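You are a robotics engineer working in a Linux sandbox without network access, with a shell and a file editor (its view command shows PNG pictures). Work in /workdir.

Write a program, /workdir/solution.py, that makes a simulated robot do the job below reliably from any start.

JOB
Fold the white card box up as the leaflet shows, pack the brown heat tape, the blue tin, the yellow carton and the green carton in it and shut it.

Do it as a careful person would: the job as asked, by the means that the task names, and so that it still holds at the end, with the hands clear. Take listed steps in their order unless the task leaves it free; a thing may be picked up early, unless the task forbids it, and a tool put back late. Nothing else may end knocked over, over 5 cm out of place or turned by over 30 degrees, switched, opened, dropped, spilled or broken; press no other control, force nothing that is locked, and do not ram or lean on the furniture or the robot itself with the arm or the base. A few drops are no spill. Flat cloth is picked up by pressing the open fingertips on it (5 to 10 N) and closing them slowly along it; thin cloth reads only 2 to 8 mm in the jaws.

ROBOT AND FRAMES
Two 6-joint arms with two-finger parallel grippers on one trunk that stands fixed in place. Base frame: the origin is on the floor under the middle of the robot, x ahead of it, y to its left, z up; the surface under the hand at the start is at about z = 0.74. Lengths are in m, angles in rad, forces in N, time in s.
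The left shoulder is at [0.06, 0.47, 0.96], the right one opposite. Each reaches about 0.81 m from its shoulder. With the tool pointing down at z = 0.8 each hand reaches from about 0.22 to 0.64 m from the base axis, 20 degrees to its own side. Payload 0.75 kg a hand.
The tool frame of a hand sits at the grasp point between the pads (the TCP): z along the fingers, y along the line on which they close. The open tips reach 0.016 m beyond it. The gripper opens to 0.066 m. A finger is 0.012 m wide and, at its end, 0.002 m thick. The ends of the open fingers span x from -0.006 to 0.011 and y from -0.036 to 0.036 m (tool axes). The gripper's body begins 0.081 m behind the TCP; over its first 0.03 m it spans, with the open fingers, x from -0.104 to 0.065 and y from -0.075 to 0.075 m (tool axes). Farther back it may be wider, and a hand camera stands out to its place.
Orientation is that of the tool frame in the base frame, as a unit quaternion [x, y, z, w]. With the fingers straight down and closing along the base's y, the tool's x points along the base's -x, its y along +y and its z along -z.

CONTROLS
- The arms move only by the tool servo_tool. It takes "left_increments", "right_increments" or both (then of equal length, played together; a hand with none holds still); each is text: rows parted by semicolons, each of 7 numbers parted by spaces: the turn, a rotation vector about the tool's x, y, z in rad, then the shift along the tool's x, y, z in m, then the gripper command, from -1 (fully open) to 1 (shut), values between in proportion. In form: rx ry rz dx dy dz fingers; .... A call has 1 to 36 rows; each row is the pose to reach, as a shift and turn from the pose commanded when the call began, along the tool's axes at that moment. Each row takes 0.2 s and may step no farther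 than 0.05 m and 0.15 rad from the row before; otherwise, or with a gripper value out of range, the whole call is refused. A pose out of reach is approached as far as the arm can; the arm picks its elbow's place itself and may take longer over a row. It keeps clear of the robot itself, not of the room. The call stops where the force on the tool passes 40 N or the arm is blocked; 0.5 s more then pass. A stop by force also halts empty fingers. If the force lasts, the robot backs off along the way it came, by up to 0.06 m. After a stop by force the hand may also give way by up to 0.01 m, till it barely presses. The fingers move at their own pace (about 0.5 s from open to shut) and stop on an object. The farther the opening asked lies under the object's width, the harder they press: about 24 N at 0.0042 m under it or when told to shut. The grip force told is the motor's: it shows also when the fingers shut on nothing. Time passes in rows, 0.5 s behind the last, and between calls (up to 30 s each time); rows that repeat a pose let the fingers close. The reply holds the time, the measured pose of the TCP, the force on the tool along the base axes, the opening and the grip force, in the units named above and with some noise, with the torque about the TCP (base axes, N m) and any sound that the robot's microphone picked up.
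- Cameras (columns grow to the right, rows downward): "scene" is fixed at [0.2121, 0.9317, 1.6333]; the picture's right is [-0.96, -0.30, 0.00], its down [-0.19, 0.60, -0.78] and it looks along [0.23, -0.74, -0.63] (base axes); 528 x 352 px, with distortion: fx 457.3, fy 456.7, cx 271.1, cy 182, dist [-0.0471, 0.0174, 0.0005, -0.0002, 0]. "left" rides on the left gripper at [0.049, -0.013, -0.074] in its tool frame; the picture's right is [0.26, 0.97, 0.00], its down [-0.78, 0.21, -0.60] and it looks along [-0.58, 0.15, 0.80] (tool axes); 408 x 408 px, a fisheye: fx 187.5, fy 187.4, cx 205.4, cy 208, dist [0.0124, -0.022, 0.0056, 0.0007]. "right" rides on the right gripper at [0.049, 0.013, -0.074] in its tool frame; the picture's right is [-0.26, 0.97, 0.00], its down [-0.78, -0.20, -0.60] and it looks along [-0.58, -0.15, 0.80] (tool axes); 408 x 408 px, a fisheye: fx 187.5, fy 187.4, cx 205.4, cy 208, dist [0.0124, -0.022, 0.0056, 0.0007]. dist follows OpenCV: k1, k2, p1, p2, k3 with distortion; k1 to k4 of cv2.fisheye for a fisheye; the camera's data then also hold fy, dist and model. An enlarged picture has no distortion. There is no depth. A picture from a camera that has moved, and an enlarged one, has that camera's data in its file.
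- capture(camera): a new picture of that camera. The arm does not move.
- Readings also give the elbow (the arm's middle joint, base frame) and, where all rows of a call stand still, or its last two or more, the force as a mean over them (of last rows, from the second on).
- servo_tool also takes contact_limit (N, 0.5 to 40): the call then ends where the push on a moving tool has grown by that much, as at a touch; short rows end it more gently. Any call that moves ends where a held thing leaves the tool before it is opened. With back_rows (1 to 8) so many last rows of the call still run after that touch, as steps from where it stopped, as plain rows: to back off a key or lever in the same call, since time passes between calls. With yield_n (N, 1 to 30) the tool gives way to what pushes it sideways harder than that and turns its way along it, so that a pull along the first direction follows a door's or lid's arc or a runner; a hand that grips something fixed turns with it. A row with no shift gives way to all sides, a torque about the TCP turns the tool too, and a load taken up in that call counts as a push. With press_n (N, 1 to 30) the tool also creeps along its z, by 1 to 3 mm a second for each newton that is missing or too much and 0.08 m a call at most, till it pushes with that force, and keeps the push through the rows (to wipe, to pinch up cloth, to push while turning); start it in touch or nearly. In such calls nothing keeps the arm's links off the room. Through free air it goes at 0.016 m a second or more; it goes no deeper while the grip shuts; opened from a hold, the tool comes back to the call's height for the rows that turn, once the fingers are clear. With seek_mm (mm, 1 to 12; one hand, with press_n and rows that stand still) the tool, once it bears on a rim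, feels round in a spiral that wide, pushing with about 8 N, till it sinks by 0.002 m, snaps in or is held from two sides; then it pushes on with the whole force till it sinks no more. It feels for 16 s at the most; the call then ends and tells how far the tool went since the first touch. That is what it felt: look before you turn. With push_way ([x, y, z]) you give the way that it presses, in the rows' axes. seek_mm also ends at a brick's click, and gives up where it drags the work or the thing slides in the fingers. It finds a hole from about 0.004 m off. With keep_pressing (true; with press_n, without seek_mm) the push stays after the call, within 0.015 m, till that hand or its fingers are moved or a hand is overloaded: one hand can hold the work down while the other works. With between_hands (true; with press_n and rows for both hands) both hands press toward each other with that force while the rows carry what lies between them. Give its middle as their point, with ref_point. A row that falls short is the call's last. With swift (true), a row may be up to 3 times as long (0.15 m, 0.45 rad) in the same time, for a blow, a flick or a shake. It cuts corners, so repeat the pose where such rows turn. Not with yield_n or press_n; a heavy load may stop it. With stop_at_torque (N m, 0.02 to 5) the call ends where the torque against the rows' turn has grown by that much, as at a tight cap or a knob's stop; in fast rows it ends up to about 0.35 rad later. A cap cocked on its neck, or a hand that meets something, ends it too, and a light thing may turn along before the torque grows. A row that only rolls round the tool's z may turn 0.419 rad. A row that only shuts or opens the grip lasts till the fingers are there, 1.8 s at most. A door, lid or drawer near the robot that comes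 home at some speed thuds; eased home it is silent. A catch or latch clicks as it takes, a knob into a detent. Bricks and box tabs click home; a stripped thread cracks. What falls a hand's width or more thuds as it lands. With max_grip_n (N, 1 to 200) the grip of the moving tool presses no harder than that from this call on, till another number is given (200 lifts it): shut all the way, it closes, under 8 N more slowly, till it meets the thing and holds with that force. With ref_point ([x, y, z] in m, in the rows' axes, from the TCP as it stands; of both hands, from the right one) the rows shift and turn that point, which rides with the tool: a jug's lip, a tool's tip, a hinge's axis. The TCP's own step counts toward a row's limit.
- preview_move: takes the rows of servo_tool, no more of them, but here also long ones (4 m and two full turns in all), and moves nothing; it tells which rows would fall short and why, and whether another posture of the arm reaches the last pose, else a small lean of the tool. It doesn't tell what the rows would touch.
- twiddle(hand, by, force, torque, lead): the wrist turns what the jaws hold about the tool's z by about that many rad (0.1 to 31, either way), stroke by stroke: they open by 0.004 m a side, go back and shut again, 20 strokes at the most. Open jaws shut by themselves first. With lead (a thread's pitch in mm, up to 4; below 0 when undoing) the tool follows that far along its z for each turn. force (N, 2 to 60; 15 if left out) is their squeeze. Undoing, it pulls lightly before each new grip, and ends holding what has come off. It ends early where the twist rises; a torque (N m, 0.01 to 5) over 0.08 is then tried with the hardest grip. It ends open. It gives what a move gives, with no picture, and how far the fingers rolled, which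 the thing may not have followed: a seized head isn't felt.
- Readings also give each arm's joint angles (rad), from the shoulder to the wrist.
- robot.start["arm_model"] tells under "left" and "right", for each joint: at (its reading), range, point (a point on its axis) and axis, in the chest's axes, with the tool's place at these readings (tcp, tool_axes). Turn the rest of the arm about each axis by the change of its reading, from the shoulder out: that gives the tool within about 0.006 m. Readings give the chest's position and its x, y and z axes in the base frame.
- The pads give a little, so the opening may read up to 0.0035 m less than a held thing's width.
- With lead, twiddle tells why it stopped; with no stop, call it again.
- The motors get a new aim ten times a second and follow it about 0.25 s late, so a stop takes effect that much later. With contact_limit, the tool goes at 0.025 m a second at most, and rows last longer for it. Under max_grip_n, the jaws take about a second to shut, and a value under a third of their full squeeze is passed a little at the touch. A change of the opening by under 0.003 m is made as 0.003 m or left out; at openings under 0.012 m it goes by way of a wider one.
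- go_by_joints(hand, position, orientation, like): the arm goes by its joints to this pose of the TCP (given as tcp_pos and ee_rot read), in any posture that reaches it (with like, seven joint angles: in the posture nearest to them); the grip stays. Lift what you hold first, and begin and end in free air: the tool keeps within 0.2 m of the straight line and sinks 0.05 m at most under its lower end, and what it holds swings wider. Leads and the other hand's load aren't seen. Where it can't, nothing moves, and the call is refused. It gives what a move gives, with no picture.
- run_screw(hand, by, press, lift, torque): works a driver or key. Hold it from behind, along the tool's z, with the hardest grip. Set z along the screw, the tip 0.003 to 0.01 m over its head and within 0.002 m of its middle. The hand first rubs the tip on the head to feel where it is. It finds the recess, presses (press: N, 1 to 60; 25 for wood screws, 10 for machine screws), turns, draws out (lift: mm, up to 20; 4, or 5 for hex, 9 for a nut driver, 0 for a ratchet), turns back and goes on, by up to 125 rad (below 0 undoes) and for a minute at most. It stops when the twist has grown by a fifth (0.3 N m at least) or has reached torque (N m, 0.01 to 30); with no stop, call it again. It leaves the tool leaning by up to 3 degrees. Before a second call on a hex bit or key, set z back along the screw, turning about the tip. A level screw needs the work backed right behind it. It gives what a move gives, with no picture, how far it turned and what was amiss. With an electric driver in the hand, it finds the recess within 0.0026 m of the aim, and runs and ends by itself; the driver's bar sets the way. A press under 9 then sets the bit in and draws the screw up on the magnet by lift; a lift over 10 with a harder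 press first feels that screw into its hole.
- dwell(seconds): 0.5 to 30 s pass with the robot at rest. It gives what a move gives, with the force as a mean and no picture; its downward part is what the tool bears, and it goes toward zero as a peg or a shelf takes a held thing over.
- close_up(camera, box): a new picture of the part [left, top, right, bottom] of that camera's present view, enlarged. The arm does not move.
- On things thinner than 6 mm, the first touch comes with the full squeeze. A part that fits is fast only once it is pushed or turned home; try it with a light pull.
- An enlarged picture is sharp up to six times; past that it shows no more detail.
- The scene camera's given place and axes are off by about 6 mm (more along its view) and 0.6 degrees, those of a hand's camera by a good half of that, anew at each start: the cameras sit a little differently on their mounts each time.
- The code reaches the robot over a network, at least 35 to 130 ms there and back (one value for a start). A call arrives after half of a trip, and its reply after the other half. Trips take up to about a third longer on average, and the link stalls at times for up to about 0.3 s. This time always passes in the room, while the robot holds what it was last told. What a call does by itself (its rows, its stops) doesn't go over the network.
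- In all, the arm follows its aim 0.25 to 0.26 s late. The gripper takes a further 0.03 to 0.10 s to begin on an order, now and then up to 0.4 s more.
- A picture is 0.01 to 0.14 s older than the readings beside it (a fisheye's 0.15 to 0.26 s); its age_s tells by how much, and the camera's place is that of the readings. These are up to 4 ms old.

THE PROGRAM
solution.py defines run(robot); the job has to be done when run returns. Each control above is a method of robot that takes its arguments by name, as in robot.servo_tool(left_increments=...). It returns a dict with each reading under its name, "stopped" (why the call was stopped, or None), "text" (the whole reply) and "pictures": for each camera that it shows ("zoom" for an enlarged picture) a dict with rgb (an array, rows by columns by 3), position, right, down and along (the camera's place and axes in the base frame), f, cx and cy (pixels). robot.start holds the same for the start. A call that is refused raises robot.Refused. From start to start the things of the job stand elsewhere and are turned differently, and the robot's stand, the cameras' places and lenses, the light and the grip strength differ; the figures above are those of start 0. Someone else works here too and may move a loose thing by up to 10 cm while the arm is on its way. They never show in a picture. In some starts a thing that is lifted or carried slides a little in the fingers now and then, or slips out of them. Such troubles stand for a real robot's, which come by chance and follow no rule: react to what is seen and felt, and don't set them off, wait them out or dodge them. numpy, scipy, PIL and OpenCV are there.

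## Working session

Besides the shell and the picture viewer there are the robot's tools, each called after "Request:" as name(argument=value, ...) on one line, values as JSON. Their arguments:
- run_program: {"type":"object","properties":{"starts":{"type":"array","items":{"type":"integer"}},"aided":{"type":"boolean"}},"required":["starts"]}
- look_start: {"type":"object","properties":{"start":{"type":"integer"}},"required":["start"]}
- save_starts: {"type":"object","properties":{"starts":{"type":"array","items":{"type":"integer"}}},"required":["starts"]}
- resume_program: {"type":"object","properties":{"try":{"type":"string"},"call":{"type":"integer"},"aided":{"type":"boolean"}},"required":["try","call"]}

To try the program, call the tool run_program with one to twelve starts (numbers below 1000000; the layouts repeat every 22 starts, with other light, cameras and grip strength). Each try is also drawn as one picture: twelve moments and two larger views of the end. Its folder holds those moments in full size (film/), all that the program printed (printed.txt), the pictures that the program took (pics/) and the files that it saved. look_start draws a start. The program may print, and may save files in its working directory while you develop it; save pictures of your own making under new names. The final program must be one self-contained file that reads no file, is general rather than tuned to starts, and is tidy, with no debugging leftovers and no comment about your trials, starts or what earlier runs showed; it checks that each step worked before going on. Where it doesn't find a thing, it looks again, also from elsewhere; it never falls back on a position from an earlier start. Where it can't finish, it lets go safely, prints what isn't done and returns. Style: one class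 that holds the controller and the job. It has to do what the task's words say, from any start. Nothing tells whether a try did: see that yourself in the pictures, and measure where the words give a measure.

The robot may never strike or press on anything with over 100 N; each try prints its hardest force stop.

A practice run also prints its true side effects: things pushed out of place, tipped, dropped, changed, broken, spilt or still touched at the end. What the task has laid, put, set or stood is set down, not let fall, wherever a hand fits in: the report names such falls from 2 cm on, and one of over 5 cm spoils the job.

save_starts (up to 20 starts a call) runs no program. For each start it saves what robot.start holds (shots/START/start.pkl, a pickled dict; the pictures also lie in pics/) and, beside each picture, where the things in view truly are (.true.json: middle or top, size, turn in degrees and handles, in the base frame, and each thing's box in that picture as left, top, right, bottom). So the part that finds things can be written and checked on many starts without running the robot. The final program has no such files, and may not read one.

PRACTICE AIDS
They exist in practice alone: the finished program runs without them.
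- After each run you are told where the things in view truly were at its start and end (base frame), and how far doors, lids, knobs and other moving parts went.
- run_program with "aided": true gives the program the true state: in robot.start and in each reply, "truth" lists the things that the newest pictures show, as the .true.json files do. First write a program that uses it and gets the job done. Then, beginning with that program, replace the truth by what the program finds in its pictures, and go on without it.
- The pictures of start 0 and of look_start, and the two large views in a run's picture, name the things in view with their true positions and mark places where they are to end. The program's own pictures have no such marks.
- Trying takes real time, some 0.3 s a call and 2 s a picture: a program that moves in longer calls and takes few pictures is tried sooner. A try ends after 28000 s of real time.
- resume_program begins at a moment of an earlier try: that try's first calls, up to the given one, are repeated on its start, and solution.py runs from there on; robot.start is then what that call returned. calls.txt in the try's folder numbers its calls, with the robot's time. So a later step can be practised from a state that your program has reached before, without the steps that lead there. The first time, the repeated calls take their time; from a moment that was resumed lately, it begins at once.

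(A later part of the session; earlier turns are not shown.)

```bash
cd /workdir; ls; wc -l src/*.py; cat mk.sh
```

```text
__pycache__
dev
exp
mk.sh
pics
runs
shots
solution.py
src
start0
tmp
   437 src/a_base.py
   484 src/b_ctrl.py
   829 src/c_job.py
   149 src/dev.py
  1899 total
#!/bin/bash
# mk.sh exp.py [run_folder_prefix call]: builds a development solution.py
cd /workdir
cat src/[a-c]_*.py src/dev.py > solution.py
if [ -n "$2" ]; then python3 -c "
import sys,zlib,base64,pickle,glob
d=pickle.loads(zlib.decompress(open(glob.glob('runs/$2*/snaps.z')[0],'rb').read()))[0][int('$3')]
print('import zlib,base64\nCK=zlib.decompress(base64.b64decode(%r))'%base64.b64encode(zlib.compress(d)))" >> solution.py; fi
cat $1 >> solution.py
python3 -m py_compile solution.py
```

```bash
cd /workdir; cat src/a_base.py
```

```text
import re
import time
from types import SimpleNamespace

import cv2
import numpy as np
from scipy.spatial.transform import Rotation

MM, DEG = 1e-3, np.pi / 180
X, Y, Z = np.eye(3)
HANDS = ('left', 'right')
OTHER = {'left': 'right', 'right': 'left'}
SIDE = {'left': 1, 'right': -1}
TABLE_Z, TABLE_NEAR = 0.74, 0.3


# ---------------------------------------------------------------- poses

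def unit(v):
    v = np.asarray(v, float)
    return v / np.linalg.norm(v, axis=-1, keepdims=True)


def turn(vector):
    return cv2.Rodrigues(np.asarray(vector, float))[0]


def rotvec(T):
    return Rotation.from_matrix(T[:3, :3]).as_rotvec()


def pose(R=None, p=(0, 0, 0)):
    T = np.eye(4)
    if R is not None:
        T[:3, :3] = R
    T[:3, 3] = p
    return T


def shift(v):
    return pose(None, v)


def inv(T):
    return pose(T[:3, :3].T, -T[:3, :3].T @ T[:3, 3])


def apply(T, points):
    return np.asarray(points, float) @ T[:3, :3].T + T[:3, 3]


def about(point, axis, angle):
    R = turn(np.asarray(axis, float) * angle)
    return pose(R, point - R @ point)


def gap(A, B):
    """Shift and turn that lead from pose A to pose B."""
    return np.r_[B[:3, 3] - A[:3, 3], rotvec(B @ inv(A))]


def blend(A, B, t):
    g = t * gap(A, B)
    return pose(turn(g[3:]) @ A[:3, :3], A[:3, 3] + g[:3])


def axes(z, x):
    """Tool axes with the fingers along z and the camera's side of the hand towards x."""
    z = unit(z)
    x = unit(x - z * np.dot(x, z))
    return np.c_[x, np.cross(z, x), z]


def wrap(angle):
    return (angle + np.pi) % (2 * np.pi) - np.pi


# ---------------------------------------------------------------- arms

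JOINTS = [0, 1, 3, 4, 5, 6]
STIFFNESS = np.array([48, 200, 205, 20, 37, 14.0])
JAW_MAX, WRIST_REACH = 66 * MM, 0.598
TIP = np.array([3.6, 0, 16]) * MM


def make_arm(model, chest):
    at, limits, point, axis = (np.array(model[key], float)[JOINTS] for key in ('at', 'range', 'point', 'axis'))
    tool = pose(Rotation.from_matrix(np.array(model['tool_axes']).T).as_matrix(), model['tcp'])
    return SimpleNamespace(at=at, limits=limits, point=apply(chest, point), tool=chest @ tool,
                           axis=np.array([unit(chest[:3, :3] @ a) for a in axis]))


def forward(arm, q):
    """Tool pose, Jacobian and the joints' places at these joint angles."""
    T, directions, points = np.eye(4), [], []
    for point, axis, angle in zip(arm.point, arm.axis, q - arm.at):
        directions.append(T[:3, :3] @ axis)
        points.append(T[:3, :3] @ point + T[:3, 3])
        T = T @ about(point, axis, angle)
    T, directions, points = T @ arm.tool, np.array(directions), np.array(points)
    return T, np.vstack([np.cross(directions, T[:3, 3] - points).T, directions.T]), points


def in_reach(arm, tool):
    """Whether the wrist gets there with the elbow short of straight and the shoulder short of its stop."""
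    wrist = apply(tool, -0.2 * Z) - arm.point[1]
    span = np.linalg.norm(wrist)
    return span < WRIST_REACH - 5 * MM and np.arcsin(wrist[2] / span) + np.arccos((span + 0.0036 / span) / 0.612) > 13.5 * DEG


def servo_lag(arm, q, sense):
    """How far each joint's aim has to lead it, against sag and against friction in the given sense."""
    T, _, points = forward(arm, q)
    out = np.array([np.cos(q[0]) * X + np.sin(q[0]) * np.cross(arm.axis[0], X)])[0]
    levers = (np.array([points[2], points[3], points[4], T[:3, 3]]) - points[1]) @ out
    load = levers @ (6.4, 4.4, 5.9, 3.2)
    sag = np.array([0, 0.73 - 0.16 * load, 0.08, 0, 0, 0])
    return (sag + sense * np.array([0.26, 0.26 + 0.06 * load, 0.38, 0.12, 0.12, 0.25])) * DEG


def finger_corners(side, opening):
    """Corners of one finger in the tool's axes."""
    rings = ((16, -1.3, 8.5, 0, 2), (-36, -19.3, 19.4, 4.9, 24), (-50, -30, 30, 6, 27), (-81, -22, 22, 6, 27))
    return np.array([(x * MM, side * (opening / 2 + y * MM), z * MM)
                     for z, *edge in rings for x in edge[:2] for y in edge[2:]])


def finger_points(opening, sides=(1, -1)):
    """Points along the edges of the fingers' wedges, in the tool's axes."""
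    rings = np.array([finger_corners(side, opening).reshape(4, 4, 3) for side in sides])
    t = np.linspace(0, 1, 27)[:, None, None, None]
    return (rings[:, 0] + t * (rings[:, 1] - rings[:, 0])).reshape(-1, 3)


def make_hand_body():
    """Points that fill the gripper's rail, its two camera housings and its palm, in the tool's axes."""
    blocks = (((-30, 30), (-75, 75), (-110, -81)), ((-106, -55), (-22, 22), (-135, -84)),
              ((30, 65), (-25, 25), (-100, -66)), ((-40, 40), (-40, 40), (-200, -110)), ((-30, 30), (-55, 55), (-81, -45)))
    grids = [np.meshgrid(*[np.linspace(a, b, (b - a) // 16 + 2) for a, b in block]) for block in blocks]
    return np.concatenate([np.reshape(grid, (3, -1)).T for grid in grids]) * MM


HAND_BODY = make_hand_body()


def finger_rims(opening):
    """Points on the fingertips' outline as the hand's camera sees it, with the direction of each."""
    points, directions = [], []
    for s in (1, -1):
        near, far = (np.array([x * MM, s * opening / 2, 16 * MM]) for x in (8.5, -1.3))
        for start, way, first, last, sense in ((near + s * 2 * MM * Y, (0.21, s * 0.42, -1), 2, 26, s),
                                               (far, (-0.346, s * 0.095, -1), 2, 40, -s), (near, -X, 1.5, 8.3, -s)):
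            points += [start + np.array(way) * t * MM for t in np.linspace(first, last, 14)]
            directions += [sense * unit(way)] * 14
    return np.array(points), np.array(directions)


# ---------------------------------------------------------------- cameras

def make_view(picture):
    rgb = np.asarray(picture['rgb'])
    frame = Rotation.from_matrix(np.c_[picture['right'], picture['down'], picture['along']]).as_matrix()
    return SimpleNamespace(rgb=rgb, size=np.array(rgb.shape[1::-1]), told=pose(frame, picture['position']),
                           f=np.array([picture['f'], picture.get('fy', picture['f'])]),
                           centre=np.array([picture['cx'], picture['cy']]),
                           dist=np.asarray(picture.get('dist', np.zeros(5)), float),
                           fisheye=picture.get('model') == 'fisheye')


def project(view, camera, points):
    P = apply(inv(camera), points)
    k, xy = view.dist, P[..., :2]
    if view.fisheye:
        r = np.maximum(np.linalg.norm(xy, axis=-1, keepdims=True), 1e-9)
        a = np.arctan2(r, P[..., 2:])
        b = np.minimum(a, 1.4) ** 2
        xy = xy / r * a * (1 + b * (k[0] + b * (k[1] + b * (k[2] + b * k[3]))))
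    else:
        xy = xy / np.maximum(P[..., 2:], 1e-3)
        r2 = np.minimum((xy ** 2).sum(-1, keepdims=True), 1.5)
        xy = xy * (1 + r2 * (k[0] + r2 * (k[1] + r2 * k[4]))) + 2 * xy * (xy @ k[[3, 2]])[..., None] + r2 * k[[3, 2]]
    return xy * view.f + view.centre


def project_with_slope(view, camera, points):
    pixels = project(view, camera, points)
    return pixels, np.stack([(project(view, camera, points + 1e-5 * e) - pixels) / 1e-5 for e in (X, Y, Z)], 2)


def shows(view, pixels, margin=3):
    inside = ((pixels > margin) & (pixels < view.size - 1 - margin)).all(-1)
    if view.fisheye:
        inside &= np.linalg.norm(pixels - view.centre, axis=-1) < 0.5 * view.size[0] + 10 - margin
    return inside


def sample(image, pixels):
    grid = pixels.reshape(len(pixels), -1, 2).astype(np.float32)
    values = cv2.remap(image, grid, None, cv2.INTER_LINEAR, borderMode=cv2.BORDER_REPLICATE)
    return values.reshape(pixels.shape[:-1] + image.shape[2:])


def plan_view(view, camera, centre, half, cell):
    """A level grid about a point, its pixels in the picture, and which of them are free to see."""
    steps = np.arange(-half, half + 1) * cell
    grid = centre + np.stack([*np.meshgrid(steps, steps), np.zeros((len(steps),) * 2)], -1)
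    pixels = project(view, camera, grid)
    return grid, pixels, shows(view, pixels) & (sample(view.mask, pixels) == 0)


def cast(points, eye, height):
    """Where the rays from the eye through these points meet a level plane."""
    return (eye + (points - eye) * (height - eye[2]) / np.minimum(points[:, 2:] - eye[2], -1e-3))[:, :2]


def best_match(image, kernel):
    """The greatest correlation with a kernel of odd size, and the cell that it is centred on."""
    padded = cv2.copyMakeBorder(image.astype(np.float32), *[len(kernel) // 2] * 4, cv2.BORDER_CONSTANT)
    score = cv2.matchTemplate(padded, kernel.astype(np.float32), cv2.TM_CCORR)
    return score.max(), np.unravel_index(score.argmax(), score.shape)


def find_falls(image, pixels, normals, reach, least, either=False):
    """Along each normal: the offset in pixels of the likeliest fall in the image, and its depth (0 for none)."""
    most = np.ceil(np.max(reach)) + 2
    offsets = np.arange(-most, most + 0.1, 0.5)
    along = normals[:, ::-1] * (1, -1)
    profile = sum(sample(image, (pixels + k * along)[:, None] + normals[:, None] * offsets[:, None]) for k in (-1, 0, 1)) / 3
    fall, offsets = profile[:, :-4] - profile[:, 4:], offsets[3:-3]
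    fall = np.where(np.reshape(either, (-1, 1)), np.abs(fall), fall)
    left, mid, right = fall[:, :-2], fall[:, 1:-1], fall[:, 2:]
    reach = np.reshape(reach, (-1, 1))
    peak = (mid >= left) & (mid > right) & (mid > least) & (np.abs(offsets) <= reach)
    rows, best = np.arange(len(pixels)), (peak * np.minimum(mid, 4 * least) * np.exp(-(offsets / reach) ** 2)).argmax(1)
    a, b, c = left[rows, best], mid[rows, best], right[rows, best]
    return offsets[best] + 0.25 * np.clip((c - a) / np.maximum(2 * b - a - c, 1e-6), -1, 1), b * peak[rows, best]


# ---------------------------------------------------------------- the box

CARD = 2.8 * MM
SIDE_U, EAR_V = 81.6 * MM, 68.4 * MM
FRONT = ('front', 'top', 'inner')
LOCKED = (90, 79, 101)
FRONT_SHAPES = DEG * np.array([LOCKED] + [(front, top, bend - top) for front in range(0, 76, 3) for bend in range(0, 141, 3)
                                          for top in [np.clip(0.62 * (bend - 15), 2, 60)]])
FRONT_HOLD = dict(u=0, v=-0.05, lean=40, opening=25 * MM, force=15)
FINGER_SPOTS = np.array([(138, 30, 0), (138, 55, 0), (126, -190, 0), (126, -213, 0), (0, 172, 0)]) * MM


def blank_panels():
    """name: (parent, point on its crease, way out from the crease, outline), in mm on the flat blank.

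    u runs across the blank, v from the lid to the front wall; a name that ends in + lies at positive u."""
    def both(half):
        return half + [(-u, v) for u, v in reversed(half)]

    panels = {
        'base': (None, (0, 0), (0, 1), both([(81.6, -71.6), (81.6, 71.6)])),
        'front': ('base', (0, 71.6), (0, 1), both([(82.3, 71.6), (82.3, 109.7)])),
        'top': ('front', (0, 109.7), (0, 1), both([(78.2, 109.7), (78.2, 116.4)])),
        'inner': ('top', (0, 116.4), (0, 1), both([(78.2, 116.4), (75.2, 151.5)])),
        'back': ('base', (0, -71.6), (0, -1), both([(81.3, -109.7), (81.3, -71.6)])),
        'lid': ('back', (0, -109.7), (0, -1), both([(77.3, -242.6), (77.3, -109.7)])),
        'flap': ('lid', (0, -242.6), (0, -1), both([(60.3, -271.9), (71.8, -242.6)])),
    }
    half = {
        'side': ('base', (81.6, 0), (1, 0), [(81.6, -68.4), (118.6, -68.4), (118.6, 68.4), (81.6, 68.4)]),
        'front ear': ('side', (100, 68.4), (0, 1),
                      [(84.1, 68.4), (116.8, 68.4), (116.8, 96.6), (106.8, 116.4), (84.1, 116.4)]),
        'back ear': ('side', (100, -68.4), (0, -1),
                     [(84.1, -113.2), (106.8, -113.2), (116.8, -93.2), (116.8, -68.4), (84.1, -68.4)]),
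        'wing': ('lid', (77.3, -176), (1, 0), [(77.3, -235), (106.6, -223.9), (106.6, -148), (101, -136.9),
                                               (94.7, -127.7), (88.4, -120.6), (83, -116.9), (77.3, -115.8)]),
    }
    for name, (parent, point, way, outline) in half.items():
        for s, mark in ((1, '+'), (-1, '-')):
            panels[name + mark] = (parent + mark if parent == 'side' else parent, (s * point[0], point[1]),
                                   (s * way[0], way[1]), [(s * u, v) for u, v in outline[::s]])
    return panels


def make_panels():
    """The box as rigid panels on creases; its frame sits in the middle of the base's thickness."""
    drawn = blank_panels()
    names = list(drawn)
    P = SimpleNamespace(names=names, index={name: i for i, name in enumerate(names)})
    P.parent = [P.index.get(p[0]) for p in drawn.values()]
    P.pivot = np.array([[*p[1], 0] for p in drawn.values()]) * MM
    P.way = np.array([[*p[2], 0] for p in drawn.values()], float)
    P.axis = np.cross(P.way, Z)
    P.outline = [np.array(p[3]) * MM for p in drawn.values()]
    P.outward = [np.array([unit((b - a)[::-1] * (1, -1)) for a, b in zip(o, np.roll(o, -1, 0))]) for o in P.outline]
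    rings = [np.concatenate([np.linspace(a, b, 6, endpoint=False) for a, b in zip(o, np.roll(o, -1, 0))]) for o in P.outline]
    P.faces = [np.array([np.c_[ring, np.full(len(ring), w)] for w in (-CARD / 2, CARD / 2)]) for ring in rings]
    P.moved_by = np.zeros((len(names),) * 2)
    for i in range(1, len(names)):
        P.moved_by[i] = P.moved_by[P.parent[i]]
        P.moved_by[i, i] = 1
    return P


PANELS = make_panels()


def covers(i, points, grow=0.0):
    outward = PANELS.outward[i]
    return (points[:, :2] @ outward.T - (PANELS.outline[i] * outward).sum(1) < grow).all(1)


def make_rims():
    """Points along the panels' rims on the flat blank; those on a crease name the panel that turns about it."""
    lines = [(i, a, b) for i, o in enumerate(PANELS.outline) for a, b in zip(o, np.roll(o, -1, 0))]
    for u in (26.4, -62.6):
        slot = np.array([(u, 62.6), (u, 67.2), (u + 36.2, 67.2), (u + 36.2, 62.6)]) * MM
        lines += [(0, a, b) for a, b in zip(slot, np.roll(slot, -1, 0))]
        lines.append((PANELS.index['inner'], np.array([u + 33, 154.5]) * MM, np.array([u + 3, 154.5]) * MM))
    rims = []
    for i, a, b in lines:
        along, n = unit(b - a), max(1, int(np.linalg.norm(b - a) / (4 * MM)))
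        for p in a + (b - a) * ((np.arange(n) + 0.5) / n)[:, None]:
            beyond = (p + 0.5 * MM * along[::-1] * (1, -1))[None]
            across = [j for j in range(len(PANELS.names)) if j != i and covers(j, beyond)[0]]
            crease = 0 if not across else i if PANELS.parent[i] == across[0] else across[0]
            if not (0.15 < p[1] < 0.153 and 0.025 < abs(p[0]) < 0.064):
                rims.append([i, crease, *p, 0, *along, 0])
    rims = np.array(rims)
    return SimpleNamespace(panel=rims[:, 0].astype(int), crease=rims[:, 1].astype(int), at=rims[:, 2:5], along=rims[:, 5:])


RIMS = make_rims()


def panel_frames(box, folds):
    """For each panel, the map from the flat blank to where it is now."""
    frames = [box]
    for i in range(1, len(PANELS.names)):
        frames.append(frames[PANELS.parent[i]] @ about(PANELS.pivot[i], PANELS.axis[i], folds[i]))
    return np.array(frames)


def hidden_by_box(frames, eye, points, own=None, grow=0.5 * MM):
    hidden = np.zeros(len(points), bool)
    for i, frame in enumerate(frames):
        back = inv(frame)
        e, p = apply(back, eye), apply(back, points)
        for w in (-0.45 * CARD, 0.45 * CARD):
            t = (w - e[2]) / (p[:, 2] - e[2] + 1e-12)
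            hidden |= (t > 0) & (t < 0.998) & covers(i, e + t[:, None] * (p - e), grow) & (own != i)
    return hidden


def seen_rims(frames, eye, only=None):
    """The box's visible outlines: cut rims of the faces that look at the eye, and creases that turn away from it.

    Gives their places, directions along and outward, panels, and whether card lies against card there."""
    pivots = np.einsum('nij,nj->ni', frames[:, :3, :3], PANELS.pivot) + frames[:, :3, 3]
    heights = ((eye - pivots) * frames[:, :3, 2]).sum(1)
    turns_away = heights * heights[[0] + PANELS.parent[1:]] < 0
    pick = (RIMS.crease == 0) | (RIMS.crease == RIMS.panel) & turns_away[RIMS.panel]
    if only is not None:
        pick &= only[RIMS.panel]
    panel, cut = RIMS.panel[pick], RIMS.crease[pick] == 0
    R = frames[panel, :3, :3]
    points = np.einsum('nij,nj->ni', R, RIMS.at[pick]) + frames[panel, :3, 3]
    along = np.einsum('nij,nj->ni', R, RIMS.along[pick])
    rays, beyond = unit(points - eye), np.cross(along, R[:, :, 2])
    outward = unit(np.cross(along, rays))
    outward *= np.sign((outward * beyond).sum(1))[:, None]
    points = points + np.where(cut[:, None], np.sign(heights[panel])[:, None] * R[:, :, 2], outward) * CARD / 2
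    seen = ~hidden_by_box(frames, eye, points + ~cut[:, None] * outward * 1.5 * MM, panel)
    flutes = cut & ((rays * beyond).sum(1) < -0.25)
    seen &= ~cut | flutes | (np.abs((rays * R[:, :, 2]).sum(1)) > 0.04)
    faint = ~flutes & hidden_by_box(frames, eye, points + 2 * MM * outward + rays, panel)
    return points[seen], along[seen], outward[seen], panel[seen], faint[seen]


def silhouette(view, camera, frames, only):
    """Where these panels cover the picture."""
    image = np.zeros(view.rgb.shape[:2], np.uint8)
    for i in np.flatnonzero(only):
        pixels = project(view, camera, apply(frames[i], PANELS.faces[i]))
        for face in np.round(8 * np.clip(pixels, -2000, 2000)).astype(np.int32):
            cv2.fillPoly(image, [face], 1, shift=3)
    return image


def distance_to_box(frames, points):
    """How near the nearest of these points comes to the card."""
    least = np.inf
    for frame, outline, outward in zip(frames, PANELS.outline, PANELS.outward):
        p = apply(inv(frame), points)
        beside = np.maximum((p[:, :2] @ outward.T - (outline * outward).sum(1)).max(1), 0)
        least = min(least, np.hypot(beside, np.maximum(np.abs(p[:, 2]) - CARD / 2, 0)).min())
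    return least


# ---------------------------------------------------------------- the things to pack

ITEM_HEIGHT, CARRY, ITEM_GRIP = 16 * MM, 47 * MM, 18


def make_items():
    """Each with its outline (x along its length), its place in the box, and a test of its colour.

    The tests take log(red / green) and log(green / blue) against the white card and are positive on the thing."""
    def yellowish(r, g):
        return g - 0.62 - 3 * np.maximum(r - 0.2, 0)

    circle = np.array([(np.cos(a), np.sin(a)) for a in np.arange(20) * np.pi / 10])
    square = np.array([(1, 1), (-1, 1), (-1, -1), (1, -1)])
    listed = (('brown heat tape', circle, (47, 47), 30, (-30, 28), lambda r, g: np.min([2 * (r - 0.6 * g - 0.07), g, 0.5 - r], 0)),
              ('blue tin', circle, (45, 45), 0, (31, 29), lambda r, g: np.minimum(-r - 0.14, 0.02 - g)),
              ('yellow carton', square, (56, 34), 0, (-31, -30), lambda r, g: yellowish(r, g) / 3),
              ('green carton', square, (62, 38), 0, (31, -30), lambda r, g: np.minimum(-r - 0.08, g - 0.04)))
    return [SimpleNamespace(name=name, round=shape is circle, outline=shape * size * MM / 2, width=size[1] * MM,
                            hole=hole * MM, span=(hole + 6 if hole else 16) * MM,
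                            slot=np.array(slot) * MM, colour=colour, pose=None)
            for name, shape, size, hole, slot, colour in listed]


def item_corners(item, place, height=0.0):
    return apply(place, np.c_[item.outline, np.full(len(item.outline), height)])


def item_rim(item, place):
    corners = item_corners(item, place)
    return np.concatenate([t * corners + (1 - t) * np.roll(corners, 1, 0) for t in np.arange(0, 1, 1 if item.round else 0.2)])


def distance_to_item(item, points, place=None):
    p = apply(inv(item.pose if place is None else place), points)
    if item.round:
        beside = np.linalg.norm(p[:, :2], axis=1) - item.width / 2
    else:
        beside = (np.abs(p[:, :2]) - item.outline[0]).max(1)
    return np.maximum(beside, p[:, 2] - ITEM_HEIGHT).min()
```

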